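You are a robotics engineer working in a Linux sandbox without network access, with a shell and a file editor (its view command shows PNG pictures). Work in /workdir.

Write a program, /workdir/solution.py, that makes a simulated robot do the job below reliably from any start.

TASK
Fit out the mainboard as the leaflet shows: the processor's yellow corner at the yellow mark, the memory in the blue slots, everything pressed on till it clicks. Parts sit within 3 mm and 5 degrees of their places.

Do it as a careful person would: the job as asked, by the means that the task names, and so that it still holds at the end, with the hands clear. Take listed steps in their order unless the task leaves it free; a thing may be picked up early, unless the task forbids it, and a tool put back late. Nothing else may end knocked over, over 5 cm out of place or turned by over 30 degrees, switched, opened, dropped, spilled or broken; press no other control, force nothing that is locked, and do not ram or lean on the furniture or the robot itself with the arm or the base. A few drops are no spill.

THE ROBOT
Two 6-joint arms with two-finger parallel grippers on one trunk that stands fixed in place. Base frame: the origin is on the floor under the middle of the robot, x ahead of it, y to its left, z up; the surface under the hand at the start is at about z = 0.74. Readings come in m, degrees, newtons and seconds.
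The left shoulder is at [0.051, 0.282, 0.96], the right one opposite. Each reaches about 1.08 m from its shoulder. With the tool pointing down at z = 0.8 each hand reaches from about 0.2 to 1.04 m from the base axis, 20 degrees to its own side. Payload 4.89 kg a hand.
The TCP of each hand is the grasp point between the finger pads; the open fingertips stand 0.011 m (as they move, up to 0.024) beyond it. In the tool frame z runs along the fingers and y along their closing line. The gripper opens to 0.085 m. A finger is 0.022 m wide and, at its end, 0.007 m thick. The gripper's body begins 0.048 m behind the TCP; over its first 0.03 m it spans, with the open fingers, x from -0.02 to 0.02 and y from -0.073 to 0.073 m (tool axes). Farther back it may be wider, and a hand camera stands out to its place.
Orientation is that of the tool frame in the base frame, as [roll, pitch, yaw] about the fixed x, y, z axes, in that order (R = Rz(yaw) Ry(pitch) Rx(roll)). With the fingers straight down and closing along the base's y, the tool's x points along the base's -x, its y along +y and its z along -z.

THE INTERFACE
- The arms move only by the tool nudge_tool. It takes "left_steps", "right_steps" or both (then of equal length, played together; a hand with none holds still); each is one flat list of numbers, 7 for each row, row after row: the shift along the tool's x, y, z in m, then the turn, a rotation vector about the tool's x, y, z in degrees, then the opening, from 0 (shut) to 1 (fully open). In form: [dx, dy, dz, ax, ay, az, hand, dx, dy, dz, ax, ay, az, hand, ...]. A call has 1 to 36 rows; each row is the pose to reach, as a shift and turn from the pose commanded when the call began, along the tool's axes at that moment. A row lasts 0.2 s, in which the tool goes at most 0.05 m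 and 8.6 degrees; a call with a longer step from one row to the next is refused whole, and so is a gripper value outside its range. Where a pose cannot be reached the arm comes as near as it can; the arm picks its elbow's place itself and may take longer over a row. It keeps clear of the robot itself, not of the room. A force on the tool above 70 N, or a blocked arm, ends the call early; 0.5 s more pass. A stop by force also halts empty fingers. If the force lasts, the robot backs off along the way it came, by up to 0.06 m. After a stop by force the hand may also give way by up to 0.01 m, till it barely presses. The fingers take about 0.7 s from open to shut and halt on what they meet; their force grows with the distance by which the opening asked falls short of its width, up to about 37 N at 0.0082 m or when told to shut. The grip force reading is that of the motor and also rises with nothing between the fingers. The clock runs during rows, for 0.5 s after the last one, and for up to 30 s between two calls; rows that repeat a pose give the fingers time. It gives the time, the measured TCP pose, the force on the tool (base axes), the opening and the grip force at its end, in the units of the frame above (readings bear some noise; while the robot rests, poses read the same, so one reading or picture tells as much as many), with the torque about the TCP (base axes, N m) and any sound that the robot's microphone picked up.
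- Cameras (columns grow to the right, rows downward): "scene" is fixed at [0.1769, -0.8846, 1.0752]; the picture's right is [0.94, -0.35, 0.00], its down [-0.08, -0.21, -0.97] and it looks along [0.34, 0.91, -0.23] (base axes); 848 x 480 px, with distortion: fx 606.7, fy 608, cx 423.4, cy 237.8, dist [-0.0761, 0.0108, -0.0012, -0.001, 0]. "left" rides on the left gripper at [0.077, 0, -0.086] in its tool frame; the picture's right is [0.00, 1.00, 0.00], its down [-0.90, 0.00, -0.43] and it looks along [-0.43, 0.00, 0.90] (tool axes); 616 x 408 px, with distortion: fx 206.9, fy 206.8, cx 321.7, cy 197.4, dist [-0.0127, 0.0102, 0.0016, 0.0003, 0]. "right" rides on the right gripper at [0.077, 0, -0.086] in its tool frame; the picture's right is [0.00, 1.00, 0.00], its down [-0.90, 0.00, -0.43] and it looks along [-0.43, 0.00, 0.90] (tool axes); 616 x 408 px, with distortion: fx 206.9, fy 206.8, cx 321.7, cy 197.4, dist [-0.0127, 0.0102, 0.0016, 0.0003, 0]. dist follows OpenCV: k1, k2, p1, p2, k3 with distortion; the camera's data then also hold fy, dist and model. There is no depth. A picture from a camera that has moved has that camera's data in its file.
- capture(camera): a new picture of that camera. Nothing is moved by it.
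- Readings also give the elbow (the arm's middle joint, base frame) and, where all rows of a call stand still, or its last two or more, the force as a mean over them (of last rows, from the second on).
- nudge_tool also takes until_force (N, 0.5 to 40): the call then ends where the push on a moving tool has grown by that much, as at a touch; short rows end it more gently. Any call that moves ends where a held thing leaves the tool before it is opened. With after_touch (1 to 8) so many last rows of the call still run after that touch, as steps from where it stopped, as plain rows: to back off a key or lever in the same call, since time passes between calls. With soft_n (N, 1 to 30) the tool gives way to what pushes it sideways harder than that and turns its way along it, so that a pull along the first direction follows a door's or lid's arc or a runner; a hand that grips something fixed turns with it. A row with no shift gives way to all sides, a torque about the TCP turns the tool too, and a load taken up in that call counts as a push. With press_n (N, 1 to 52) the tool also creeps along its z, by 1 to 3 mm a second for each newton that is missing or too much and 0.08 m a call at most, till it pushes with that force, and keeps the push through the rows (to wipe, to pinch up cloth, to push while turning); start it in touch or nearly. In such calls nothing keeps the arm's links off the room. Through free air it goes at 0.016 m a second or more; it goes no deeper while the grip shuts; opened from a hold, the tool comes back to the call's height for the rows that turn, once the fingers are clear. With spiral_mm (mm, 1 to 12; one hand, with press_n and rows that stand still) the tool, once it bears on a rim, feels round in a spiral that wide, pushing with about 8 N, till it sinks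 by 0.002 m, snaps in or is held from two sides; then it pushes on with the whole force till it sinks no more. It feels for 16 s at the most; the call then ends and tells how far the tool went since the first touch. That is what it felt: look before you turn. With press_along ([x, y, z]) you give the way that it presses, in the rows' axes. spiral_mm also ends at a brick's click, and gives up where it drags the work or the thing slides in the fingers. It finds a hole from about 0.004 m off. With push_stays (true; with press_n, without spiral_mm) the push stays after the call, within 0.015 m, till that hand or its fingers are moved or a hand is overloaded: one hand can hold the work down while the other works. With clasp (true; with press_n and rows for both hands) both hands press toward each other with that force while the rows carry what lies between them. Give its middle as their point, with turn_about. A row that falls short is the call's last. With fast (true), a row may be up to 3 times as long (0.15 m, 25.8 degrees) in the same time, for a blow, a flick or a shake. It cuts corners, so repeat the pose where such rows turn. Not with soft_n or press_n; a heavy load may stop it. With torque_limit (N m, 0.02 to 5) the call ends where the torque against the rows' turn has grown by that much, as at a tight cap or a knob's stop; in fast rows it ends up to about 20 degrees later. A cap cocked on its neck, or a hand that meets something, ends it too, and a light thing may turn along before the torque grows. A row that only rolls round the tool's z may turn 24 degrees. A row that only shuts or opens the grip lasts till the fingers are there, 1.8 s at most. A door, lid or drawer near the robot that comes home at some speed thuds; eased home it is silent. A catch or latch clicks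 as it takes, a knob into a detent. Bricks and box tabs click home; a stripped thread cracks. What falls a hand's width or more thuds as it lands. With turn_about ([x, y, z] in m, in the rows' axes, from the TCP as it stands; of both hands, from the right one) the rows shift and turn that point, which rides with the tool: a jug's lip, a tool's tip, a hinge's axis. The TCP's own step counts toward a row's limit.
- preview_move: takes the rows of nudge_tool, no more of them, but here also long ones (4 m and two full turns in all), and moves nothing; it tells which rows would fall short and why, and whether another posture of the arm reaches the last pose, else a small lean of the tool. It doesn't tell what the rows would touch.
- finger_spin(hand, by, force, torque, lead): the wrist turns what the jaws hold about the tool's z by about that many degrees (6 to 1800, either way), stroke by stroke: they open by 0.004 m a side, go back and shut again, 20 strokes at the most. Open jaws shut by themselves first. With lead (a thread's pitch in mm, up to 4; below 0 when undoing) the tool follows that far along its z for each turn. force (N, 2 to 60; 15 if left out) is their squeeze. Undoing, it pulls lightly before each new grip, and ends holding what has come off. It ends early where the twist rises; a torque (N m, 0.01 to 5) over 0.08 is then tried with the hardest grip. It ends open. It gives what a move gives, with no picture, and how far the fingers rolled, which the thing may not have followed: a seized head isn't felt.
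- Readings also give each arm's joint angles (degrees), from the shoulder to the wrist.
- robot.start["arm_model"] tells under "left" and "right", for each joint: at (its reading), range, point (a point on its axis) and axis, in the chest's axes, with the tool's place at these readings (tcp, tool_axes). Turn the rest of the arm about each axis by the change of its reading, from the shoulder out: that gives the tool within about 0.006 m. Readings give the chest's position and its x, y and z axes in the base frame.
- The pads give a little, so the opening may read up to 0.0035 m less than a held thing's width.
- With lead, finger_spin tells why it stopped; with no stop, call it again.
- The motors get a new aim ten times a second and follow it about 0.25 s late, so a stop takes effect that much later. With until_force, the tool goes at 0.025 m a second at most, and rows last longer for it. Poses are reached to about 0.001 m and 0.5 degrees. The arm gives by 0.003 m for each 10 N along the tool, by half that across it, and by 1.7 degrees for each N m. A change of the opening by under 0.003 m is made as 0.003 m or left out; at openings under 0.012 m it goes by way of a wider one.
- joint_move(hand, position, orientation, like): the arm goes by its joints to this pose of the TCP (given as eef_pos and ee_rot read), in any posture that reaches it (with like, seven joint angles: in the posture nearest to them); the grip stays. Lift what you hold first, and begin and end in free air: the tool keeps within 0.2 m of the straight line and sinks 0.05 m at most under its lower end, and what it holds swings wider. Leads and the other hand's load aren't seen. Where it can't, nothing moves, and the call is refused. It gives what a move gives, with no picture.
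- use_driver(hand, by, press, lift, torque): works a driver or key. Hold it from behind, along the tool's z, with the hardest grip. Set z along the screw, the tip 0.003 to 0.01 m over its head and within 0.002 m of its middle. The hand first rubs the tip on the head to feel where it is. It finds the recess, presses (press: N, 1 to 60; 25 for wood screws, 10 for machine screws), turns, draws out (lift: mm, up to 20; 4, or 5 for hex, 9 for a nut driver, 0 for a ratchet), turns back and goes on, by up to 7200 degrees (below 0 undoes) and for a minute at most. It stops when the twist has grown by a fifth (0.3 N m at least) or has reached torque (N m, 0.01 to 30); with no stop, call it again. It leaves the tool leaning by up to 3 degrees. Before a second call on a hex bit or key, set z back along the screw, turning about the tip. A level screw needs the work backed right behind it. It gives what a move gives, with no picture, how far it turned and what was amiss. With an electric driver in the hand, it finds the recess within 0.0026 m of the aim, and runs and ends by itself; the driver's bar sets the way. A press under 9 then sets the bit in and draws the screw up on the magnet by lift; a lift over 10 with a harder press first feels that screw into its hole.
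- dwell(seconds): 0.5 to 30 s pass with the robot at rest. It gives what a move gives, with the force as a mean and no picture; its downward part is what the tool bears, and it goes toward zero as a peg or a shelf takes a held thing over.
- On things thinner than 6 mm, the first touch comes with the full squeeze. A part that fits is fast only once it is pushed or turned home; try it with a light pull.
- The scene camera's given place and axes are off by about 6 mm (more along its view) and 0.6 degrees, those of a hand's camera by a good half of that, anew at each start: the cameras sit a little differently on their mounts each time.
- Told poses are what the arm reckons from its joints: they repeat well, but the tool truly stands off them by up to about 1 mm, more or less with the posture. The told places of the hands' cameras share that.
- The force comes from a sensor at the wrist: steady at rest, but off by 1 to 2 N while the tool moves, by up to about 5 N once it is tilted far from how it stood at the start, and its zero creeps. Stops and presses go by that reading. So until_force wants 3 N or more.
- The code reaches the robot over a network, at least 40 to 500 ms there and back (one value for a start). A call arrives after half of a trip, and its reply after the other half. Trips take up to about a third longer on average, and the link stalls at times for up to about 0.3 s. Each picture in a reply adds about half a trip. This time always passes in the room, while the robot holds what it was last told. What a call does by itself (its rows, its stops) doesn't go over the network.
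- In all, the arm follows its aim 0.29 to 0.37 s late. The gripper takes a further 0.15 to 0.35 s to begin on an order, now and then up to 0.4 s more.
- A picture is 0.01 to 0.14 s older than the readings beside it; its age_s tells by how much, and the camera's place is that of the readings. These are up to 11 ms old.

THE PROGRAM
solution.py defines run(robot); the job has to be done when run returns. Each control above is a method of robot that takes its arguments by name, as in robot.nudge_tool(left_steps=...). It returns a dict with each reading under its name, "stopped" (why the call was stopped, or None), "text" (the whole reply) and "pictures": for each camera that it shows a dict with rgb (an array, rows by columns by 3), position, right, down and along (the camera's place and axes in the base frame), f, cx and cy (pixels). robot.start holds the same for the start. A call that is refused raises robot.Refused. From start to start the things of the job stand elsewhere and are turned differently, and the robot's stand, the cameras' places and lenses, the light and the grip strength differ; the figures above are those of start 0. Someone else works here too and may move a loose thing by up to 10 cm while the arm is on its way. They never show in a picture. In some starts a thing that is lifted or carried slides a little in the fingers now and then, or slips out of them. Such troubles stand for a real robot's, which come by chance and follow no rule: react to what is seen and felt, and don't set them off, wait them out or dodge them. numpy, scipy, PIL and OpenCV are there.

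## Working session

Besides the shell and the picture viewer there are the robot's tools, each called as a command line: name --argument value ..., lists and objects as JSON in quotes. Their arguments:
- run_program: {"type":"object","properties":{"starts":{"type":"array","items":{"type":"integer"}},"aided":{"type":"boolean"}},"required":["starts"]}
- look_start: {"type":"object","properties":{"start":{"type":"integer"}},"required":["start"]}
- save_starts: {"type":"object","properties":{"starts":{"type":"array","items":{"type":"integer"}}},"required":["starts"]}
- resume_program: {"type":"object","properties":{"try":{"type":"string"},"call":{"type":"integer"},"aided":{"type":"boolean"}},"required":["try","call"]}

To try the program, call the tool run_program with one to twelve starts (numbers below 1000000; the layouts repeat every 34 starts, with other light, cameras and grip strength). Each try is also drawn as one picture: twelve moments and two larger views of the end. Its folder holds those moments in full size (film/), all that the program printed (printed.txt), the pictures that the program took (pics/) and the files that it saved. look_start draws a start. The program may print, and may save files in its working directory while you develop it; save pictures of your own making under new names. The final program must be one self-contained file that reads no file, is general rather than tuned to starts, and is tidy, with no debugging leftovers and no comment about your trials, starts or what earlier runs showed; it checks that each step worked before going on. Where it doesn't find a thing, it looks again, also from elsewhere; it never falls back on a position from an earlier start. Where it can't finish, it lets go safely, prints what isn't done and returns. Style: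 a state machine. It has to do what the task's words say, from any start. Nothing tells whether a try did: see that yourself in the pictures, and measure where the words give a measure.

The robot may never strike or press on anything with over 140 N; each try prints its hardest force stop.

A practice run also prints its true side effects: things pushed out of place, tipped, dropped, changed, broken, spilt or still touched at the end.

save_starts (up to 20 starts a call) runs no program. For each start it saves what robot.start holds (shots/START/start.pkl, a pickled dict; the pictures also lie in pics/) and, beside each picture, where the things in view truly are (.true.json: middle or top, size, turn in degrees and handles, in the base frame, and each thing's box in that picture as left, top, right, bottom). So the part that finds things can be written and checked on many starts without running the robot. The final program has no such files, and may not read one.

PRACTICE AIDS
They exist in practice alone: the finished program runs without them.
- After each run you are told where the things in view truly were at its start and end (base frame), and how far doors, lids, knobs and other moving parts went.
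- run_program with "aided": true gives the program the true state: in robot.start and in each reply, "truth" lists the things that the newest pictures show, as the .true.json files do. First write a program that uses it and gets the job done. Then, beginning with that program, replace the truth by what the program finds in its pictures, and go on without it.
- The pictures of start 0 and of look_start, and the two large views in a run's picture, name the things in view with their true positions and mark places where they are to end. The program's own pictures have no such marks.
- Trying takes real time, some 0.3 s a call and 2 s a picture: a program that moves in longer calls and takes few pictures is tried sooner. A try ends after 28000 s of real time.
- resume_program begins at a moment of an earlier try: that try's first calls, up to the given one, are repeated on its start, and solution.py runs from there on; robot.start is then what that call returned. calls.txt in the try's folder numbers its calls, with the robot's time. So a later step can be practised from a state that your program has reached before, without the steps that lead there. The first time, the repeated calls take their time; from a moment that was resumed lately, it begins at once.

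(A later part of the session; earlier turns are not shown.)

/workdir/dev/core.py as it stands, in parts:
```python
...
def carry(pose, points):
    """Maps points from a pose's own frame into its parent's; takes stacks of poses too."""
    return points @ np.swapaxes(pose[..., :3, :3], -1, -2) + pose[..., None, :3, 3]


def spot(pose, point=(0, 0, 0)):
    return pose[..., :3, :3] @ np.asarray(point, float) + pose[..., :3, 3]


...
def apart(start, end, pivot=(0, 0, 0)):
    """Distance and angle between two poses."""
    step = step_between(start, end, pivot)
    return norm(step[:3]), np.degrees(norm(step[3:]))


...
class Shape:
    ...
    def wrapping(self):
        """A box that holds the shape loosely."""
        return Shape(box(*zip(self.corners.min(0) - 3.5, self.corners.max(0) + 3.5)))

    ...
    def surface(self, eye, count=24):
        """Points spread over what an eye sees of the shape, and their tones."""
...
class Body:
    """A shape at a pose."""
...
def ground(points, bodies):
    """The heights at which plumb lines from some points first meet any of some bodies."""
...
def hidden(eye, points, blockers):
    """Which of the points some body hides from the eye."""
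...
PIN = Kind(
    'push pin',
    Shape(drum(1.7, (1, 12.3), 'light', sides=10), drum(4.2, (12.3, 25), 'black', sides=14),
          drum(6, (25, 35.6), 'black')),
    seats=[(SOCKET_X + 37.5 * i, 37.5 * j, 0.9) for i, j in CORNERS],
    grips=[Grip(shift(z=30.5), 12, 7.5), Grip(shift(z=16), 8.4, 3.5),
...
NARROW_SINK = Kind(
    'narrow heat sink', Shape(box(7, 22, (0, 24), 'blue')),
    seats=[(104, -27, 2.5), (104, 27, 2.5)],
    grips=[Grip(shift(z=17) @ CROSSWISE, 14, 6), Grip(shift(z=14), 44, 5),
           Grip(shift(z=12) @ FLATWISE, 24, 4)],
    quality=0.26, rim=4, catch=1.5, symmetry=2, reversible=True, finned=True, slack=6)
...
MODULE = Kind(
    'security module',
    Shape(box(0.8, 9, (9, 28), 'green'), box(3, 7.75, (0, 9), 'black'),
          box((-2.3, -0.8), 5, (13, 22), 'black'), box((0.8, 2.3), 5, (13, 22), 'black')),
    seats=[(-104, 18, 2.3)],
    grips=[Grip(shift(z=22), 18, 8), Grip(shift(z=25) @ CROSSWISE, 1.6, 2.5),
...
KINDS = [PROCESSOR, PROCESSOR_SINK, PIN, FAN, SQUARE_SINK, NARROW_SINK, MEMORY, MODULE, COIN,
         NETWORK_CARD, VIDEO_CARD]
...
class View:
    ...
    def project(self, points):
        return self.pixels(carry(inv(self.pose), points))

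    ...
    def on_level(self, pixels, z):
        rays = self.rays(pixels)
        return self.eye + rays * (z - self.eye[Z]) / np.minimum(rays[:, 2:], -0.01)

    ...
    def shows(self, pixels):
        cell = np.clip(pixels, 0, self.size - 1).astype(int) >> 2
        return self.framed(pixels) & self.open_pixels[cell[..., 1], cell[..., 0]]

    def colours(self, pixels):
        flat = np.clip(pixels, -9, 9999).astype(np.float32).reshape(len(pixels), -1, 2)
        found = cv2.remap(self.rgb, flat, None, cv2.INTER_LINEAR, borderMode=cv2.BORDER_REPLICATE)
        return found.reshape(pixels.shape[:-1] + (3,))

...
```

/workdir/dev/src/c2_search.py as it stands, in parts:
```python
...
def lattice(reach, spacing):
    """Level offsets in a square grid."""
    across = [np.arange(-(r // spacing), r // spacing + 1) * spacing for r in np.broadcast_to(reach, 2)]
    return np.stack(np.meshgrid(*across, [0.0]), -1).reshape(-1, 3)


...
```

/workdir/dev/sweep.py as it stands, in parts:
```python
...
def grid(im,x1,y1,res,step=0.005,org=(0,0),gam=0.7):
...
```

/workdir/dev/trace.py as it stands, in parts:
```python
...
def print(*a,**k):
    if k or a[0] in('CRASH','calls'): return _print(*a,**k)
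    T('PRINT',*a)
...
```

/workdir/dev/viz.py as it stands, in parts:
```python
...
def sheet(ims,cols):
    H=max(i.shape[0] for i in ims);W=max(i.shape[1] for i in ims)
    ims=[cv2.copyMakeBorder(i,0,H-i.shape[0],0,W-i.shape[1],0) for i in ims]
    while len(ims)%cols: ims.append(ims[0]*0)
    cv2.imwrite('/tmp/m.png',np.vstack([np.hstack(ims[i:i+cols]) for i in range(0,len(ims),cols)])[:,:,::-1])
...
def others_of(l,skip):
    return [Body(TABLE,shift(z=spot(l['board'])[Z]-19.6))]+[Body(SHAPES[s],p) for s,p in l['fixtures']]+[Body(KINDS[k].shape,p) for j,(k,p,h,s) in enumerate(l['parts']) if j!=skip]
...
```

```bash
cd /workdir/dev; awk '$1>=242 && $1<=312' ../runs/017_start0/trace.txt | grep -vE "register|grip r|grip l" | ./sh; echo; awk '$1>=372 && $1<=431' ../runs/017_start0/trace.txt | grep -vE "register" | ./sh
```

```text
242 fit_at [216.6 -313.7 -17.2 y-94.6 t81.7] q0.71 moved 0.5 14.8
242 end [216.6 -313.7 -17.2 y-94.6 t81.7] T [-1. -1. -1.3] yaw -22.0 tilt 83.0
242 == pick push pin
242 plan_route r(w12.0 o34 y-31 t8 c1.6+3.1)->-
244 refine [216.7 -313.6 -17.2 y145.4 t81.7] q0.72 moved 0.1 0.0
245 feel r 45 5N -> False [194.8 -302.6 7.0 y-31.2 t8.1] w34.0 c 0
247 draw True [194.9 -302.7 37.4 y-31.2 t8.1] w11.6
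247 end [216.8 -313.7 13.1 y145.4 t81.7] T [-1.1 -1. -1.6] yaw -22.0 tilt 83.0
247 == lay_down push pin
252 feel r 50 5N -> True [-48.3 -202.0 8.2 y-0.4 t0.3] w11.6 c 0
254 feel r 45 20N -> False [-48.7 -202.3 53.2 y-0.4 t0.3] w25.6 c 0
254 end [-26.8 -202.2 -18.8 y179.7 t75.2] T [-2.3 -0.1 -0.8] yaw -1.0 tilt 90.0
254 == locate push pin
262 fit_at [-28.0 -202.5 -17.3 y-167.9 t81.7] q0.67 moved 1.6 14.3
262 end [-28.0 -202.5 -17.3 y-167.9 t81.7] T [-0.7 0.1 -0.2] yaw -1.0 tilt 90.0
262 == pick push pin
262 plan_route r(w12.0 o34 y-2 t37 c4.1+4.1)=>r(w12.0 o20 y-45 t45 c4.9+4.1)
264 refine [-28.2 -202.5 -17.5 y-2.9 t81.7] q0.57 moved 0.3 0.0
268 feel r 45 5N -> False [-63.5 -202.1 7.1 y-1.9 t36.6] w34.0 c 0
270 draw True [-63.7 -202.2 37.1 y-1.9 t36.6] w11.6
270 end [-28.3 -202.6 12.5 y-2.9 t81.7] T [-0.4 1.2 2. ] yaw -1.0 tilt 90.0
270 == measure push pin
276 fit_in_hand change [ 1.9 0.1 2.6 -0. -7.7 -0. ] q0.34
276 plan_route r(w11.6 o20 y-45 t53 c6.5+0.0)=>r(w11.6 o20 y-45 t53 c6.5+0.0)
276 end [-56.2 13.1 96.2 y55.5 t52.9] T [ 0.1 0.8 -1.1] yaw 77.0 tilt 53.0
276 == insert push pin
283 feel r 30 9N -> True [85.7 24.5 40.9 y-45.8 t52.9] w11.6 c 0
284 feel r 14 14N -> True [85.8 24.2 39.6 y-45.7 t53.2] w11.6 c 0
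285 feel r 17 21N -> True [85.8 24.3 39.1 y-45.6 t53.0] w11.6 c 0
286 feel r 22 28N -> True [85.7 24.4 39.0 y-45.3 t53.1] w11.6 c 0
291 feel r 30 9N -> True [86.5 24.4 41.3 y-44.8 t53.0] w11.6 c 0
292 feel r 14 14N -> True [86.5 24.5 39.8 y-44.8 t52.9] w12.0 c 0
293 feel r 18 21N -> True [86.7 24.4 39.2 y-44.8 t53.3] w12.0 c 0
294 feel r 22 28N -> True [86.6 24.5 39.3 y-44.8 t53.0] w12.0 c 0
299 feel r 30 9N -> True [85.1 25.1 41.1 y-45.0 t52.9] w11.6 c 0
300 feel r 14 14N -> True [85.6 25.3 39.6 y-45.2 t53.1] w11.6 c 0
301 feel r 17 21N -> True [85.2 25.4 39.1 y-45.1 t53.1] w11.6 c 0
302 feel r 22 28N -> True [85.2 25.2 39.0 y-44.9 t53.4] w11.6 c 0
304 feel r 45 20N -> False [109.7 0.4 65.6 y-45.3 t52.8] w19.6 c 0
304 end [72.5 37.5 0.9 y-45.0 t0.0] T [0.1 0.2 1.9] yaw -10.0 tilt 2.0
304 == push_home push pin
309 feel r 25 5N -> True [72.1 37.0 63.6 y45.0 t0.2] w0.0 c 0
310 feel r 19 22N -> True [72.4 37.1 59.3 y44.9 t0.4] w0.0 c 1
311 end [72.5 37.5 0.9 y-45.0 t0.0] T [ 1.1 0.2 -3.1] yaw -10.0 tilt 1.0
311 == choose push pin
311 == locate push pin

372 !! Setback('it slipped out of the fingers') ['[-92.7 419.9 241.1 y-0.0 t0.2]', '[0.6 -236.6 140.0 y-2.0 t0.4]']
372 end [0.1 -236.7 92.8 y177.7 t0.3] T [ 6. -70.5 -119. ] yaw 190.0 tilt 116.0
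372 PRINT push pin, INSERT: it slipped out of the fingers
372 == recover push pin
373 grip r 5.0 -> 6.0
374 feel r 45 20N -> False [0.7 -236.5 185.4 y-2.0 t0.4] w6.0 c 2
374 end [0.1 -236.7 -20.6 y177.7 t0.3] T [ 6. -70.5 -5.6] yaw 190.0 tilt 116.0
374 == locate push pin
381 fit_at [7.2 -235.6 -20.6 y178.2 t0.0] q0.01 moved 7.1 0.6
381 search [3.3 -323.2 0.9 y-173.7 t118.7] q0.58
391 fit_at [3.0 -323.0 2.3 y-170.8 t119.3] q0.69 moved 1.2 3.2
391 end [3.0 -323.0 2.3 y-170.8 t119.3] T [-0.7 0.3 -1.2] yaw 190.0 tilt 116.0
391 == pick push pin
391 plan_route r(w12.0 o34 y73 t7 c2.1+2.3)->-
393 refine [3.1 -323.0 2.3 y-95.8 t119.3] q0.71 moved 0.1 0.0
394 feel r 45 5N -> False [10.7 -298.1 6.4 y72.8 t6.6] w34.4 c 2
395 grip r 0.0 -> 12.0
396 draw True [11.0 -298.1 36.5 y72.8 t6.7] w12.0
396 end [3.4 -323.0 32.4 y-95.6 t119.3] T [-1.1 0.2 -1.3] yaw 183.0 tilt 117.0
396 == lay_down push pin
400 feel r 50 5N -> True [-48.1 -202.0 6.1 y-0.1 t0.3] w12.0 c 2
401 grip r 26.0 -> 25.6
402 feel r 45 20N -> False [-48.2 -201.9 50.8 y-0.1 t0.3] w25.6 c 2
402 end [-74.1 -202.5 2.1 y-179.5 t119.7] T [-5.6 0.4 -7.9] yaw 181.0 tilt 90.0
402 == locate push pin
410 fit_at [-81.1 -202.6 -13.4 y-176.3 t92.1] q0.77 moved 8.4 27.8
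410 end [-81.1 -202.6 -13.4 y-176.3 t92.1] T [-1. 0.4 -0.9] yaw 181.0 tilt 90.0
410 == pick push pin
410 plan_route r(w35.5 o58 y-90 t4 c0.7+3.0)->-
413 refine [-81.4 -202.5 -13.4 y33.6 t92.1] q0.70 moved 0.3 0.0
417 feel r 45 5N -> False [-62.3 -203.6 5.4 y-89.8 t3.7] w57.2 c 2
418 grip r 0.0 -> 36.0
419 draw True [-62.6 -203.3 35.1 y-89.8 t3.7] w36.0
419 end [-81.7 -202.2 16.3 y33.6 t92.1] T [-0.4 0.1 -0.6] yaw 183.0 tilt 90.0
419 == lay_down push pin
423 feel r 50 5N -> True [-48.0 -202.2 4.4 y0.0 t0.4] w36.0 c 2
424 grip r 50.0 -> 49.6
425 feel r 45 20N -> False [-48.5 -203.0 49.7 y0.0 t0.4] w49.6 c 2
425 end [-48.1 -220.4 -15.2 y120.2 t89.6] T [-0.8 0. 0.2] yaw 270.0 tilt 90.0
425 == locate push pin
431 fit_at [-46.7 -219.9 -17.3 y106.0 t81.6] q0.71 moved 0.7 19.3
431 end [-46.7 -219.9 -17.3 y106.0 t81.6] T [-1.1 -0.3 -0.3] yaw 270.0 tilt 90.0
431 == pick push pin
431 plan_route r(w12.0 o34 y-88 t37 c4.7+5.1)=>r(w12.0 o20 y-15 t45 c4.8+5.1)
431 end [-46.7 -219.9 -17.3 y91.0 t81.6] T [-1.1 -0.3 -0.3] yaw 270.0 tilt 90.0
431 PRINT SKIP push pin
431 SKIP
431 == choose push pin
431 == locate push pin
```

```bash
cd /workdir/dev; awk '$1>=654 && $1<=737' ../runs/017_start0/trace.txt | grep -vE "register|grip r|grip l" | ./sh; echo; awk '$1>=895' ../runs/017_start0/trace.txt | grep -vE "register" | ./sh | head -50
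```

```text
654 !! Setback('it slipped out of the fingers') ['[8.1 39.1 104.6 y-87.9 t0.1]', '[-94.1 -539.9 241.5 y-0.2 t0.3]']
654 end [8.6 42.8 69.7 y-178.0 t0.1] T [-120. 22. -70.6] yaw 189.0 tilt 90.0
654 PRINT narrow heat sink, INSERT: it slipped out of the fingers
654 == recover narrow heat sink
656 feel l 45 20N -> False [8.3 39.1 150.1 y-87.9 t0.1] w6.0 c 1
656 end [8.6 42.8 13.0 y-178.0 t0.1] T [-120. 22. -13.9] yaw 189.0 tilt 90.0
656 == locate narrow heat sink
662 fit_at [7.3 48.7 13.0 y-179.7 t0.0] q0.01 moved 6.0 1.7
662 search nothing
662 search [76.5 74.8 6.5 y84.7 t11.0] q0.18
668 search nothing
668 search [79.4 -73.3 2.0 y-93.8 t6.0] q0.28
676 fit_at [82.8 -79.5 1.5 y-90.0 t0.0] q0.19 moved 7.6 7.1
684 search [-253.7 169.2 -19.1 y179.6 t0.0] q0.21
684 search [-100.4 67.4 14.0 y21.8 t91.7] q0.48
690 fit_at [-100.3 67.2 11.5 y24.1 t90.2] q0.50 moved 2.2 5.3
690 end [-100.3 67.2 11.5 y24.1 t90.2] T [ 0.8 -0.4 -0.4] yaw 189.0 tilt 90.0
690 == pick narrow heat sink
690 plan_route l(w44.0 o66 y9 t15 c1.3+4.3)->l(w44.0 o56 y75 t45 c4.7+4.3) taker r(w14.0 o26 y0 t45 c4.5+0.0)
692 refine [-100.0 67.7 11.4 y-155.9 t90.2] q0.41 moved 0.5 0.0
693 feel l 45 5N -> False [-114.5 70.4 29.2 y8.5 t15.2] w66.0 c 1
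695 draw True [-114.5 70.6 59.4 y8.5 t15.2] w44.0
695 end [-100.0 67.9 41.7 y-155.9 t90.2] T [ 0.6 -0.1 0.4] yaw 189.0 tilt 92.0
695 == measure narrow heat sink
701 fit_in_hand change [-0.3 -0. 0.9 0.6 -2.3 -0.1] q0.32
701 plan_route -->l(w44.0 o56 y-105 t44 c4.9+0.0) taker r(w14.0 o26 y-0 t44 c4.3+0.0)
701 end [-72.0 9.8 105.6 y-54.4 t87.5] T [ 0.6 -0. -1. ] yaw 125.0 tilt 92.0
701 == hand_over narrow heat sink
705 refine [-56.7 7.5 131.6 y-96.1 t45.8] q0.46 moved 0.4 0.0
706 feel r 45 5N -> False [-60.4 -16.0 156.0 y-0.1 t43.8] w26.0 c 4
709 feel l 90 20N -> False [-59.2 75.3 217.1 y-105.1 t43.8] w56.0 c 1
710 end [-56.6 7.7 131.5 y-96.8 t45.7] T [ 0.3 -0.8 0.2] yaw 79.0 tilt 134.0
710 == measure narrow heat sink
715 fit_in_hand change [-0.7 -0. 1.6 -0.1 0.7 -0. ] q0.45
715 plan_route r(w14.0 o20 y-89 t14 c2.4+0.0)=>r(w14.0 o20 y-89 t14 c2.4+0.0)
715 end [-63.8 1.7 95.3 y-35.7 t14.4] T [ 1.1 0.6 -0.9] yaw 145.0 tilt 165.0
715 == insert narrow heat sink
722 feel r 21 9N -> True [103.7 21.6 34.5 y-89.3 t14.9] w14.0 c 4
723 feel r 10 14N -> True [103.8 21.7 34.4 y-89.2 t14.9] w14.0 c 4
724 feel r 14 21N -> True [103.8 21.8 34.4 y-89.2 t14.9] w14.0 c 4
725 feel r 19 28N -> True [103.8 21.9 34.1 y-89.3 t14.9] w14.0 c 4
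727 feel r 45 20N -> False [103.1 10.9 77.5 y-89.2 t14.4] w20.0 c 4
727 end [104.0 27.0 2.5 y180.0 t0.0] T [ 0.6 -0.4 -1.4] yaw 1.0 tilt 180.0
727 == push_home narrow heat sink
732 feel r 16 5N -> True [104.0 27.2 49.7 y45.0 t0.1] w0.0 c 4
733 feel r 15 22N -> True [104.0 27.3 49.7 y45.0 t0.1] w0.0 c 4
734 feel r 23 34N -> True [104.1 27.3 49.7 y45.0 t0.1] w0.0 c 4
736 refine [104.0 27.1 2.5 y179.7 t0.0] q0.48 moved 0.1 0.3
736 end [104.0 27.0 2.5 y180.0 t0.0] T [ 0.6 -0.4 -1.4] yaw 1.0 tilt 180.0
736 == choose narrow heat sink
736 == locate memory stick

895 !! Setback('it slipped out of the fingers') ['[-103.3 17.7 90.5 y-0.1 t0.1]', '[-94.0 -540.2 241.2 y-0.3 t0.3]']
895 end [-103.3 17.9 53.1 y0.1 t0.1] T [ 28.9 45.1 -59. ] yaw 45.0 tilt 90.0
895 PRINT security module, INSERT: it slipped out of the fingers
895 == recover security module
896 grip l 5.0 -> 6.0
897 feel l 45 20N -> False [-103.7 17.9 135.8 y-0.1 t0.1] w6.0 c 5
897 end [-103.3 17.9 7.0 y0.1 t0.1] T [ 28.9 45.1 -12.9] yaw 45.0 tilt 90.0
897 == locate security module
903 fit_at [-104.2 14.6 7.0 y-1.5 t0.0] q0.03 moved 3.4 1.6
903 search nothing
909 search nothing
915 search [-3.7 25.2 31.2 y-78.8 t144.9] q0.29
921 fit_at [-6.4 28.5 31.3 y-103.8 t124.4] q0.09 moved 3.7 31.1
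927 fit_at [-56.4 69.4 33.9 y145.0 t180.0] q0.13 moved 2.2 15.5
953 search [-176.3 473.4 4.4 y-177.5 t131.4] q0.27
959 fit_at [-174.9 466.6 -4.6 y-172.0 t118.5] q0.16 moved 8.2 13.5
967 fit_at [-84.4 51.7 9.1 y143.4 t90.0] q0.22 moved 1.7 7.6
967 !! Setback('it is not in sight') ['[-79.8 62.3 93.4 y-0.5 t0.3]', '[-93.7 -540.1 240.4 y0.0 t0.0]']
967 end [-103.3 17.9 7.0 y0.1 t0.1] T [ 28.9 45.1 -12.9] yaw 45.0 tilt 90.0
967 PRINT security module, LOCATE: it is not in sight
967 == recover security module
968 grip l 85.2 -> 85.2
969 feel l 45 20N -> False [-79.9 62.1 138.5 y-0.5 t0.2] w85.2 c 5
969 end [-103.3 17.9 7.0 y0.1 t0.1] T [ 28.9 45.1 -12.9] yaw 45.0 tilt 90.0
969 == locate security module
975 fit_at [-104.4 17.5 7.0 y-1.5 t0.0] q0.04 moved 1.2 1.6
975 search nothing
981 search [28.4 -23.5 -10.6 y-89.8 t13.3] q0.23
987 fit_at [33.1 -27.2 -16.1 y-84.1 t22.7] q0.14 moved 7.9 12.3
993 search nothing
1019 search [-178.1 461.9 5.0 y-54.6 t139.0] q0.28
1025 fit_at [-175.8 465.6 -7.3 y-36.6 t124.1] q0.17 moved 11.8 16.6
1033 fit_at [-84.7 51.7 9.2 y143.0 t90.0] q0.20 moved 1.8 7.5
1033 !! Setback('it is not in sight') ['[-80.0 62.9 93.2 y0.1 t0.1]', '[-94.0 -539.9 240.5 y0.0 t0.0]']
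1033 end [-103.3 17.9 7.0 y0.1 t0.1] T [ 28.9 45.1 -12.9] yaw 45.0 tilt 90.0
1033 PRINT security module, LOCATE: it is not in sight
1033 == recover security module
1034 grip l 85.2 -> 85.2
1035 feel l 45 20N -> False [-80.0 62.8 138.1 y0.1 t0.1] w85.2 c 5
1035 end [-103.3 17.9 7.0 y0.1 t0.1] T [ 28.9 45.1 -12.9] yaw 45.0 tilt 90.0
1035 == locate security module
1041 fit_at [-104.4 17.2 7.0 y0.7 t0.0] q0.04 moved 1.4 0.6
1041 search nothing
1047 search [54.4 45.0 40.3 y132.6 t151.9] q0.26
1053 fit_at [54.9 47.1 44.1 y-142.7 t161.4] q0.11 moved 5.7 19.5
1059 search [-60.5 28.3 33.1 y51.6 t154.3] q0.30
1065 fit_at [-58.3 27.7 26.3 y68.6 t153.9] q0.10 moved 7.3 9.8
1071 fit_at [-56.5 69.3 34.0 y51.0 t180.0] q0.12 moved 2.6 19.4
1097 search [-175.4 464.8 6.5 y-73.6 t176.0] q0.29
1103 fit_at [-173.0 470.7 -5.5 y-125.9 t180.0] q0.31 moved 14.0 6.4
```

```bash
cd /workdir/dev; awk '$1>=140 && $1<=250' ../runs/017_start11/trace.txt | grep -vE "register|grip r|grip l|PRINT|feel . 45 20" | ./sh; echo; awk '$1>=338' ../runs/017_start11/trace.txt | grep -vE "register|grip r|grip l|PRINT|feel . 45 20" | ./sh | head -22
```

```text
140 !! Setback('it slipped out of the fingers') ['[-242.8 519.5 240.6 y-0.0 t0.2]', '[73.4 37.6 121.0 y29.8 t0.3]']
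140 end [72.6 37.1 73.9 y29.7 t0.3] T [ -5.7 32.6 -82.4] yaw 66.0 tilt 84.0
140 == recover push pin
142 end [72.6 37.1 12.5 y29.7 t0.3] T [ -5.7 32.6 -21. ] yaw 66.0 tilt 84.0
142 == locate push pin
148 fit_at [75.6 43.6 12.6 y27.0 t0.0] q0.14 moved 7.0 2.7
148 search [70.2 52.0 10.4 y-179.3 t87.2] q0.38
156 fit_at [70.5 52.3 9.4 y162.9 t81.7] q0.35 moved 0.7 19.9
163 search [70.3 52.0 10.3 y-179.6 t85.2] q0.33
170 fit_at [70.2 52.3 9.4 y162.4 t81.7] q0.32 moved 0.4 18.8
177 fit_at [-6.7 -41.2 -7.8 y-144.3 t0.0] q0.18 moved 1.4 36.6
183 search [231.4 -200.1 44.9 y-54.6 t45.5] q0.24
208 search [-172.6 462.6 -20.2 y-8.1 t16.6] q0.49
214 fit_at [-174.8 461.0 -20.6 y16.4 t0.0] q0.05 moved 3.0 29.6
220 fit_at [-169.9 497.7 -17.4 y-7.9 t81.5] q0.29 moved 9.7 8.8
220 !! Setback('it is not in sight') ['[-178.8 480.9 80.7 y-0.0 t0.1]', '[-244.2 -439.8 239.9 y-0.2 t0.3]']
220 end [72.6 37.1 12.5 y29.7 t0.3] T [ -5.7 32.6 -21. ] yaw 66.0 tilt 84.0
220 == recover push pin
222 end [72.6 37.1 12.5 y29.7 t0.3] T [ -5.7 32.6 -21. ] yaw 66.0 tilt 84.0
222 == locate push pin
229 fit_at [77.1 42.8 9.2 y32.4 t19.6] q0.15 moved 4.4 20.1
229 search [70.1 51.9 10.7 y-175.5 t87.4] q0.37
237 fit_at [70.3 52.2 9.4 y-171.8 t81.5] q0.35 moved 0.6 6.6
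237 end [70.3 52.2 9.4 y-171.8 t81.5] T [-0.6 -0.4 -2.2] yaw 66.0 tilt 84.0
237 == pick push pin
237 plan_route l(w12.0 o34 y-82 t37 c4.1+3.1)=>l(w12.0 o20 y45 t45 c4.4+3.1)
239 refine [70.2 52.2 9.4 y-81.8 t81.5] q0.20 moved 0.1 0.0
243 feel l 45 5N -> False [64.2 85.6 33.8 y-81.6 t36.7] w34.3 c 0
245 draw True [64.5 85.5 63.5 y-81.6 t36.7] w11.9
245 end [70.5 52.1 39.1 y-81.8 t81.5] T [-0.8 -0.2 -1. ] yaw 87.0 tilt 86.0
245 == measure push pin

338 !! Setback('it slipped out of the fingers') ['[-243.8 519.6 240.4 y0.1 t0.2]', '[-1.7 37.0 119.7 y-45.1 t0.4]']
338 end [-1.8 37.6 72.2 y-45.0 t0.3] T [-39.1 20.2 -85.6] yaw -77.0 tilt 90.0
338 == recover push pin
340 end [-1.8 37.6 12.5 y-45.0 t0.3] T [-39.1 20.2 -26. ] yaw -77.0 tilt 90.0
340 == locate push pin
346 fit_at [-6.9 36.5 12.5 y-5.1 t0.0] q0.10 moved 5.2 39.9
346 search [-43.9 75.8 6.7 y7.6 t90.9] q0.51
353 fit_at [-43.4 75.5 2.4 y11.5 t81.5] q0.37 moved 1.3 10.8
353 end [-43.4 75.5 2.4 y11.5 t81.5] T [-1.1 0.1 -0.3] yaw -77.0 tilt 90.0
353 == pick push pin
353 plan_route NONE
353 end [-43.4 75.5 2.4 y11.5 t81.5] T [-1.1 0.1 -0.3] yaw -77.0 tilt 90.0
353 == slide_out push pin
354 !! Setback('the fingers cannot get at it to press it') ['[-44.5 58.3 90.6 y0.2 t0.4]', '[-242.5 -440.3 240.0 y0.2 t0.3]']
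354 end [-43.4 75.5 2.4 y11.5 t81.5] T [-1.1 0.1 -0.3] yaw -77.0 tilt 90.0
354 == recover push pin
356 end [-43.4 75.5 2.2 y11.5 t81.5] T [-1.1 0.1 -0.1] yaw -77.0 tilt 90.0
356 == locate push pin
362 fit_at [-43.4 75.3 2.3 y11.4 t81.5] q0.35 moved 0.3 0.1
362 end [-43.4 75.3 2.3 y11.4 t81.5] T [-1.1 0.3 -0.2] yaw -77.0 tilt 90.0
362 == pick push pin
362 plan_route NONE
```

```bash
cd /workdir/dev; awk '$1>=264 && $1<=395' ../runs/017_start13/trace.txt | grep -vE "register|PRINT|feel . 45 20" | ./sh; echo; awk '$1>=630 && $1<=800' ../runs/017_start13/trace.txt | grep -vE "register|grip r|grip l|PRINT|feel . 45 20" | ./sh | head -50
```

```text
264 !! Setback('it slipped out of the fingers') ['[-242.9 521.0 239.5 y-0.1 t0.1]', '[72.8 -37.6 121.7 y-30.0 t0.1]']
264 end [72.8 -37.4 75.2 y-29.9 t0.1] T [ -0.3 21.4 -76.6] yaw 269.0 tilt 90.0
264 == recover push pin
265 grip r 5.0 -> 6.1
266 end [72.8 -37.4 12.5 y-29.9 t0.1] T [ -0.3 21.4 -13.8] yaw 269.0 tilt 90.0
266 == locate push pin
272 fit_at [77.7 -41.7 12.6 y-9.7 t0.0] q0.11 moved 6.5 20.3
272 search [91.9 40.2 -1.1 y-4.8 t26.7] q0.30
278 fit_at [94.4 36.6 -8.9 y1.8 t23.5] q0.25 moved 7.8 10.2
284 search [83.0 43.5 45.9 y15.7 t110.8] q0.18
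291 search nothing
316 search [-173.4 447.9 -11.6 y-152.6 t85.9] q0.48
322 fit_at [-172.6 449.5 -12.2 y-141.8 t92.7] q0.43 moved 3.3 13.0
322 end [-172.6 449.5 -12.2 y-141.8 t92.7] T [ 246.1 -429.4 31. ] yaw -8.0 tilt 3.0
322 == pick push pin
322 plan_route l(w35.5 o58 y1 t8 c0.1+3.0)->-
324 refine [-172.8 450.0 -12.2 y68.1 t92.7] q0.35 moved 0.5 0.0
326 feel l 45 5N -> False [-170.8 469.6 7.0 y0.7 t7.7] w57.8 c 0
327 grip l 0.0 -> 38.4
327 !! Setback('the fingers closed to 38.4 mm instead of 35.5 mm') ['[-169.8 470.1 10.3 y0.8 t7.8]', '[-243.6 -440.5 240.1 y0.1 t0.1]']
327 end [-172.8 450.0 -12.2 y68.1 t92.7] T [ 246.3 -429.8 31. ] yaw -8.0 tilt 3.0
327 == recover push pin
328 grip l 43.4 -> 43.7
329 end [-172.6 449.5 -12.2 y68.2 t92.7] T [ 246.1 -429.4 31. ] yaw -8.0 tilt 3.0
329 == locate push pin
335 fit_at [-168.4 444.4 -17.5 y85.2 t81.6] q0.35 moved 6.1 16.7
335 end [-168.4 444.4 -17.5 y85.2 t81.6] T [ 244.2 -423.9 32.8] yaw -8.0 tilt 3.0
335 == pick push pin
335 plan_route l(w12.0 o34 y100 t67 c10.4+8.7)=>l(w12.0 o20 y75 t15 c2.9+8.7)
337 refine [-168.5 444.4 -17.5 y100.2 t81.6] q0.41 moved 0.1 0.0
340 feel l 51 5N -> False [-173.1 487.3 1.0 y99.8 t66.6] w34.6 c 0
341 grip l 0.0 -> 12.2
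342 draw True [-173.4 487.2 30.6 y99.8 t66.6] w12.2
342 end [-168.5 444.3 11.7 y100.3 t81.6] T [ 244.3 -423.8 3.6] yaw -8.0 tilt 3.0
342 == measure push pin
349 fit_in_hand change [ 0.6 -0. -0.2 -0.1 3.5 0. ] q0.17
349 end [-68.6 3.3 87.5 y-54.9 t14.7] T [138.4 -15.3 -88.2] yaw 269.0 tilt 90.0
349 == lay_down push pin
353 feel l 50 5N -> True [-3.8 -202.2 22.3 y-0.3 t0.1] w12.2 c 0
354 grip l 26.2 -> 26.2
355 end [-3.6 -201.7 -24.9 y-0.3 t14.9] T [ -1.9 -133.2 8.2] yaw 0.0 tilt 0.0
355 == locate push pin
364 fit_at [5.2 -203.0 -32.6 y-10.4 t0.0] q0.08 moved 8.3 18.0
364 search [-4.4 -203.1 -12.5 y130.0 t91.8] q0.43
370 fit_at [-4.2 -203.1 -13.5 y111.0 t91.4] q0.44 moved 0.9 18.9
370 end [-4.2 -203.1 -13.5 y111.0 t91.4] T [ -14.8 -131.5 14.9] yaw 0.0 tilt 0.0
370 == pick push pin
370 plan_route r(w12.0 o34 y2 t47 c6.1+9.7)=>r(w12.0 o20 y90 t45 c4.9+9.7)
374 refine [-4.2 -203.2 -13.5 y6.0 t91.4] q0.28 moved 0.1 0.0
375 feel r 51 5N -> True [36.0 -206.0 5.9 y1.9 t46.7] w33.8 c 1
377 grip r 0.0 -> 11.8
378 draw True [36.2 -205.7 34.4 y1.8 t46.8] w11.8
378 end [-4.6 -202.2 15.5 y6.1 t91.4] T [ -14.4 -132.4 -14.1] yaw 0.0 tilt 0.0
378 == measure push pin
384 fit_in_hand change [-0.6 -0.1 -0.7 -0. 1.5 0. ] q0.20
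384 end [-73.0 -11.1 92.3 y55.2 t44.7] T [138.2 -15.2 -88.3] yaw 269.0 tilt 90.0
384 == lay_down push pin
387 feel r 50 5N -> True [-4.4 -202.0 21.9 y-0.1 t0.1] w11.8 c 1
388 grip r 25.8 -> 25.5
389 end [-18.7 -201.5 -20.9 y0.0 t44.9] T [ 5. -133.3 8.9] yaw 0.0 tilt 0.0
389 == locate push pin
395 fit_at [-17.4 -201.7 -13.3 y22.1 t91.2] q0.41 moved 8.8 50.8
395 end [-17.4 -201.7 -13.3 y22.1 t91.2] T [ -1.6 -133.4 14.6] yaw 0.0 tilt 0.0
395 == pick push pin
395 plan_route r(w12.0 o34 y4 t46 c5.7+10.7)=>r(w12.0 o20 y90 t45 c4.9+10.7)
395 end [-17.4 -201.7 -13.3 y-172.9 t91.2] T [ -1.6 -133.4 14.6] yaw 0.0 tilt 0.0
395 SKIP
395 == choose push pin
395 == locate push pin

630 !! Setback('it slipped out of the fingers') ['[14.0 8.2 123.6 y0.4 t0.2]', '[-245.4 -438.6 240.9 y0.1 t0.2]']
630 end [13.9 8.3 91.0 y0.1 t0.2] T [ -43.3 -176.2 -117. ] yaw 126.0 tilt 90.0
630 == recover narrow heat sink
632 end [13.9 8.3 54.4 y0.1 t0.2] T [ -43.3 -176.2 -80.5] yaw 126.0 tilt 90.0
632 == locate narrow heat sink
641 fit_at [11.8 13.9 54.4 y0.0 t0.0] q0.00 moved 6.0 0.2
641 search nothing
641 search [-2.8 -77.4 -6.5 y89.1 t3.8] q0.22
649 fit_at [-2.4 -77.8 -6.3 y90.3 t0.0] q0.19 moved 0.4 4.0
657 fit_at [47.1 94.8 3.7 y89.9 t0.0] q0.13 moved 1.0 3.0
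665 search [-27.4 -165.9 -19.9 y113.4 t0.1] q0.20
665 search [45.6 90.2 4.1 y90.7 t11.7] q0.24
672 fit_at [48.0 94.5 4.0 y90.4 t0.0] q0.15 moved 2.9 11.7
679 fit_at [51.1 -80.1 0.5 y-90.3 t0.0] q0.20 moved 10.1 12.8
687 search [-236.0 208.3 -19.7 y-0.1 t0.0] q0.23
687 search [23.8 69.2 8.3 y99.0 t25.4] q0.26
693 fit_at [29.6 73.6 4.4 y98.8 t22.0] q0.17 moved 7.5 3.9
699 fit_at [33.2 87.6 25.7 y-89.6 t0.1] q0.16 moved 5.7 4.5
725 search [-231.5 444.0 -19.5 y-179.9 t0.2] q0.36
731 fit_at [-233.3 444.3 -19.6 y-180.0 t0.0] q0.16 moved 1.8 0.2
731 search [-21.9 -177.3 -14.6 y-55.4 t91.4] q0.52
738 fit_at [-21.9 -177.4 -12.9 y-53.0 t90.0] q0.43 moved 2.0 2.2
738 end [-36.4 -158.3 -12.9 y127.0 t90.0] T [-0.5 0.1 -1.1] yaw 126.0 tilt 90.0
738 == pick narrow heat sink
738 plan_route r(w44.0 o57 y-53 t60 c8.4+6.1)->r(w44.0 o56 y0 t30 c2.0+6.1)
740 refine [-36.5 -158.3 -12.8 y-53.0 t90.0] q0.51 moved 0.1 0.0
744 feel r 45 5N -> False [-21.6 -179.3 4.0 y-52.5 t60.1] w56.6 c 4
746 draw True [-21.5 -179.5 33.5 y-52.6 t60.1] w44.1
746 end [-36.6 -158.4 16.5 y-53.0 t90.0] T [-0.3 0.2 -1.5] yaw 126.0 tilt 90.0
746 == measure narrow heat sink
752 fit_in_hand change [ 0.4 -0.1 -0.1 0.4 1. -0.1] q0.47
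752 plan_route r(w44.1 o56 y0 t31 c2.5+0.0)->r(w44.1 o56 y0 t31 c2.5+0.0)
752 end [-67.7 -4.2 94.1 y54.6 t31.3] T [ 0.5 0.5 -1.4] yaw 234.0 tilt 30.0
752 == set_down narrow heat sink
755 feel r 53 5N -> True [-82.4 -187.5 6.0 y-0.3 t31.2] w44.1 c 4
757 end [-64.5 -186.7 -19.6 y-0.1 t0.0] T [-0.2 -0. -1.4] yaw 180.0 tilt 0.0
757 == locate narrow heat sink
763 fit_at [-64.1 -187.6 -19.9 y0.2 t0.2] q0.53 moved 1.0 0.4
763 end [-64.1 -187.6 -19.9 y0.2 t0.2] T [-0.5 0.9 -1.1] yaw 180.0 tilt 0.0
763 == pick narrow heat sink
763 plan_route r(w14.0 o36 y-90 t0 c0.7+0.0)=>r(w14.0 o20 y-90 t0 c0.7+0.0)
765 refine [-64.0 -187.4 -19.9 y-179.8 t0.2] q0.65 moved 0.3 0.0
767 feel r 45 5N -> False [-64.1 -187.5 15.0 y-89.7 t0.2] w36.1 c 4
769 draw True [-64.4 -187.4 45.6 y-90.2 t0.2] w14.1
769 plan_route r(w14.1 o20 y90 t0 c0.7+0.0)=>r(w14.1 o20 y90 t0 c0.7+0.0)
769 end [-64.3 -187.3 10.8 y-179.8 t0.2] T [-0.3 0.5 -1.8] yaw 180.0 tilt 0.0
769 == insert narrow heat sink
776 feel r 21 9N -> True [103.9 -26.9 38.4 y89.7 t0.3] w14.1 c 4
777 feel r 11 14N -> True [103.9 -26.9 38.4 y89.7 t0.3] w14.1 c 4
778 feel r 16 21N -> True [103.8 -27.3 37.2 y89.7 t0.3] w14.1 c 5
```

```bash
cd /workdir/runs; for f in 0*/trace.txt; do awk -v F=${f%/*} '/SABOTAGE/{sab=$1} /draw True/{lift=$2} /grip . 0.0 ->/{g=$2} /== /{st=$4" "$5" "$6} /!!.*(slipp|left the tool)/{ if(!(sab && $1-sab<3) && $1-last>2) print F, $1, "dt", $2-g, st, substr($0,index($0,"[")) ; last=$1}' $f; done | sed -E "s/ t[0-9.]+\]/]/g; s/'//g" | cut -c1-150; ls | wc -l; ls */trace.txt | wc -l
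```

```text
013_start10 1033 dt 10 measure memory stick [[-71.9 258.3 161.7 y-0.1], [-79.9 -21.2 126.5 y54.8]]
013_start2 498 dt 154 measure memory stick [[42.1 -72.9 137.0 y0.3], [-193.5 -490.2 239.7 y0.1]]
013_start2 562 dt 8 measure memory stick [[-48.7 33.2 139.1 y-30.2], [-192.5 -489.6 241.6 y0.2]]
013_start2 943 dt 19 insert memory stick [[42.3 90.0 136.6 y-0.1], [-194.7 -490.4 239.4 y-0.1]]
013_start2 1083 dt 7 measure coin cell [[-196.9 469.4 239.8 y0.6], [-117.7 -158.2 127.0 y20.5]]
013_start3 790 dt 114 insert memory stick [[41.8 -71.8 72.2 y-0.2], [-195.5 -539.8 240.9 y-0.2]]
013_start3 1153 dt 104 insert memory stick [[41.8 72.1 133.3 y-0.5], [-192.5 -541.4 239.1 y0.1]]
013_start3 1281 dt 38 insert memory stick [[42.3 90.1 68.3 y-0.2], [-191.4 -541.0 239.6 y0.1]]
013_start3 1431 dt 8 measure coin cell [[-192.7 419.7 239.7 y-0.1], [-81.0 -51.2 126.3 y44.8]]
017_start0 81 dt 5 measure processor  [[-91.6 419.9 240.2 y-0.3], [-144.8 -230.1 79.8 y89.0]]
017_start0 161 dt 3 pick processor heat [[-92.4 419.7 239.8 y0.1], [71.4 -220.1 40.1 y60.6]]
017_start0 178 dt 6 insert processor heat [[-92.4 419.7 239.8 y0.1], [69.5 -221.9 79.8 y60.3]]
017_start0 354 dt 6 insert push pin [[-92.7 419.9 241.2 y-0.0], [0.8 -335.5 140.8 y4.3]]
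48
24
```

```bash
cd /workdir/dev; ./py <<'EOF'
R=Run('017_start13')
S=R.tag('survey')
L=[R[i] for i in R.ids if R.e[i][1]['tag']=='locate' and 291<R.e[i][1]['n']<=316]
print(len(S),len(L))
ims=[]
for a,b in zip(S,L):
    print(apart(a.pose,b.pose),end=' ')
    d=norm(cv2.GaussianBlur(a.rgb-b.rgb,(0,0),1),axis=2)
    ims.append(np.clip(np.dstack([d*3]*3),0,255).astype(np.uint8))
sheet([np.clip(L[1].rgb,0,255).astype(np.uint8),ims[1],np.clip(L[8].rgb,0,255).astype(np.uint8),ims[8]],2)
EOF
```

```text
12 12
(np.float64(1.6611029331987206), np.float64(0.48188012212728526)) (np.float64(0.6258287737834247), np.float64(0.2768892840549267)) (np.float64(1.164042303896794), np.float64(0.25000488263695697)) (np.float64(1.308283338686278), np.float64(0.35589698306473927)) (np.float64(2.1445234809002645), np.float64(0.5442847585650933)) (np.float64(1.2917354498219613), np.float64(0.36416555334834794)) (np.float64(1.337219775156647), np.float64(0.3422332978552764)) (np.float64(1.3738385125809303), np.float64(0.37292570979544076)) (np.float64(0.6434769782165988), np.float64(0.1936175160276433)) (np.float64(1.4867945163197904), np.float64(0.3178878569989584)) (np.float64(1.5076082733020881), np.float64(0.594383138933434)) (np.float64(0.3504557335098274), np.float64(0.33757412742274295)) 
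```

View /tmp/m.png

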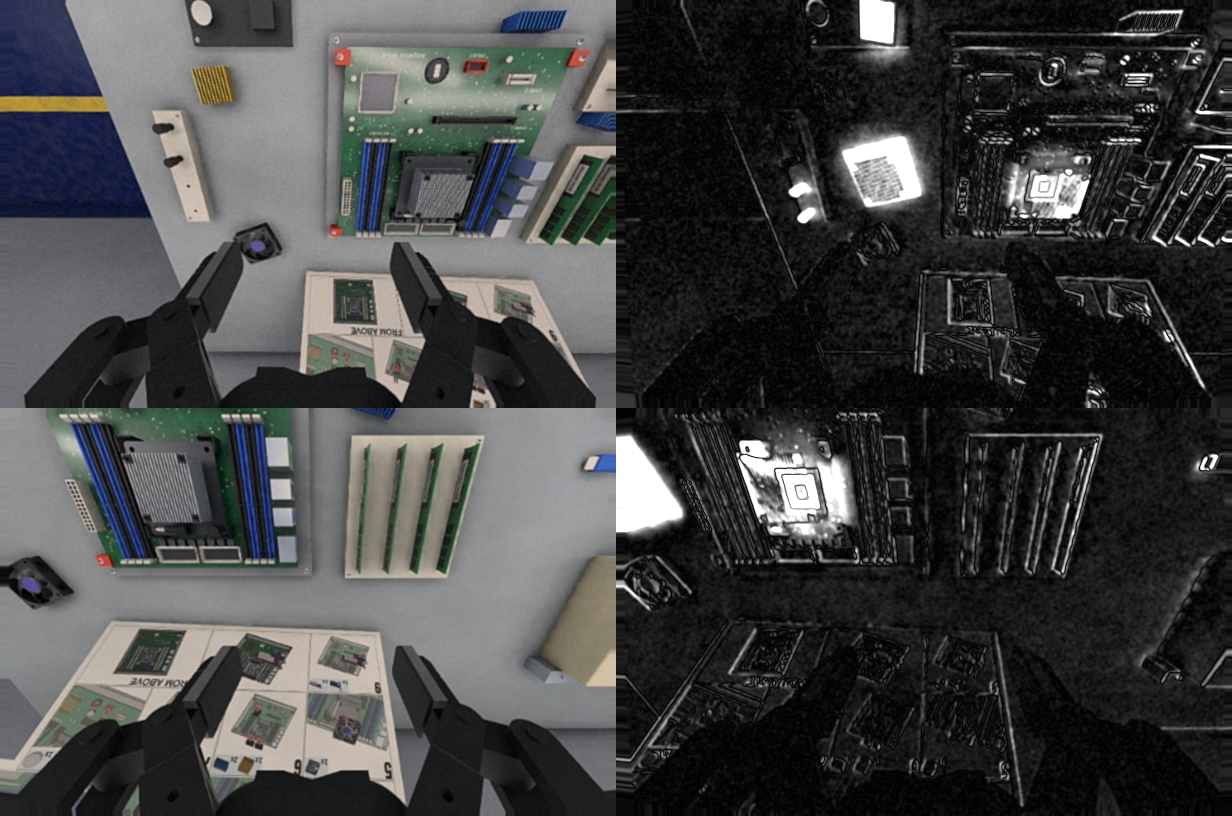

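```bash
cd /workdir/dev; cp -r src /tmp/src_before6; cat >> src/c2_search.py <<'EOF'
class Changes:
    """What differs between earlier views and new ones from the same places."""

    SAME, EXPLAINED, NEW = range(3)

    def __init__(self, before, after, level, things, moved):
        self.views, self.things = after, things
        self.masks = [self.compare(*pair, level, moved) for pair in zip(before, after)]

    def compare(self, old, new, level, moved):
        pixels = np.stack(np.meshgrid(*map(np.arange, new.size)), -1)
        then = old.colours(old.project(new.on_level(pixels.reshape(-1, 2), level)).reshape(pixels.shape))
        near = np.ones((3, 3))
        excess = np.maximum(new.rgb - cv2.dilate(then, near), cv2.erode(then, near) - new.rgb).clip(0)
        differs = norm(cv2.GaussianBlur(excess, (0, 0), 1), axis=-1) > 7 + 0.06 * norm(then, axis=-1)
        known = np.zeros(differs.shape, np.uint8)
        for body in moved:
            corners = new.project(carry(body.pose, body.shape.wrapping.corners))
            cv2.fillConvexPoly(known, cv2.convexHull(corners.astype(np.int32)), 1)
        return cv2.dilate(differs.astype(np.uint8), near) * (self.NEW - cv2.dilate(known, near))

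    def votes(self, points):
        """For each point, how many views show it the same, changed by a known move, and new."""
        counts = np.zeros((3, len(points)))
        for view, mask in zip(self.views, self.masks):
            pixels = view.project(points)
            seen = np.flatnonzero(view.shows(pixels))
            seen = seen[~hidden(view.eye, points[seen], self.things)]
            column, row = pixels[seen].round().astype(int).T
            counts[mask[row, column], seen] += 1
        return counts

    def share(self, shape, pose):
        """How much of a shape at a pose lies where the pictures have changed."""
        points = np.vstack([shape.surface(spot(inv(pose), view.eye), 5)[0] for view in self.views])
        counts = self.votes(carry(pose, points)).sum(1)
        return 1 - counts[self.SAME] / (counts.sum() + 1)

    def places(self, grid, count):
        """The places over a level grid at which most is new, best first."""
        grid[:, Z] = ground(grid + [0, 0, 85], self.things) + 3
        same, _, new = self.votes(grid)
        weights = np.maximum(new - same / 2 - 0.9, 0) / (new + same + 1)
        points, weights = grid[weights > 0], weights[weights > 0]
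        for _ in range(count):
            if len(points):
                sums = [weights[near].sum() for near in cKDTree(points).query_ball_point(points, 20)]
                yield points[np.argmax(sums)], max(sums)
                far = norm(points - points[np.argmax(sums)], axis=1) > 60
                points, weights = points[far], weights[far]


EOF
./py <<'EOF'
cases=[('017_start0',927,953,MODULE),('017_start11',183,208,PIN),('017_start13',291,316,PIN),('017_start13',699,725,NARROW_SINK)]
ims=[]
for d,a,b,k in cases:
    R=Run(d);S=R.tag('survey')[:12]
    L=[R[i] for i in R.ids if a<R.e[i][1]['n']<=b][-12:]
    l=L[-1].l;first=[R.e[i][1] for i in R.ids if R.e[i][1]['tag']=='locate'][0]
    j=[j for j,(kk,p,h,s) in enumerate(l['parts']) if KINDS[kk] is k and not s and apart(p,first['parts'][j][1])[0]>20][0]
    moved=[Body(KINDS[kk].shape,q) for n,((kk,p,h,s),(_,p0,_,_)) in enumerate(zip(l['parts'],first['parts'])) if apart(p,p0)[0]>3 for q in ([p0] if n==j else [p0,p])]
    t=time.time();C=Changes(S,L,752,others_of(l,j),moved);t1=time.time()-t
    c=spot(l['board'],(0,0,-19.6));P=list(C.places(lattice((350,480),4)+c,5))
    print(d,k.name,'%.1f %.1f'%(t1,time.time()-t),[(spot(inv(l['board']),p).round(),round(s,1)) for p,s in P])
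    print('   truth',[spot(inv(l['board']),np.array(t['centre'])*1e3).round() for t in sum([v.l['truth'] for v in L],[]) if t['name']==k.name and t['tilt']>45][:1])
    for n in (1,7):
        im=np.clip(L[n].rgb,0,255).astype(np.uint8);m=C.masks[n];im[m==1]=im[m==1]//2+[0,0,127];im[m==2]=im[m==2]//2+[127,0,127];ims.append(im[:260,60:560])
sheet(ims,2)
EOF
```

```text
017_start0 security module 0.3 3.1 [(array([-76.,  60.,   3.]), np.float64(32.2)), (array([ -76., -252.,  -17.]), np.float64(29.1)), (array([ 17., 296.,  -5.]), np.float64(21.4)), (array([117., 292.,  -5.]), np.float64(20.6)), (array([-176.,  -92.,  -17.]), np.float64(20.5))]
   truth [array([-74.,  63.,   8.])]
017_start11 push pin 0.3 2.8 [(array([60., 64., 10.]), np.float64(22.5)), (array([-124.,  380.,  -17.]), np.float64(14.0)), (array([-52., 412., -17.]), np.float64(11.6)), (array([  60., -284.,  -17.]), np.float64(10.2)), (array([-16.,   0.,   3.]), np.float64(8.7))]
   truth [array([67., 70., 10.])]
017_start13 push pin 0.3 2.9 [(array([40., 52.,  3.]), np.float64(14.0)), (array([285., 464., -17.]), np.float64(11.9)), (array([-180., -108.,  -17.]), np.float64(9.5)), (array([-204., -240.,  -17.]), np.float64(9.5)), (array([-152.,  220.,   -5.]), np.float64(9.0))]
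   truth [array([ 73., -16.,  17.])]
017_start13 narrow heat sink 0.3 2.9 [(array([ -24., -160.,  -17.]), np.float64(63.5)), (array([-143.,  440.,  -17.]), np.float64(25.0)), (array([36., 60., 10.]), np.float64(19.0)), (array([ -96., -232.,  -17.]), np.float64(13.4)), (array([ 69., 416., -17.]), np.float64(13.2))]
   truth [array([ -30., -168.,  -14.])]
```

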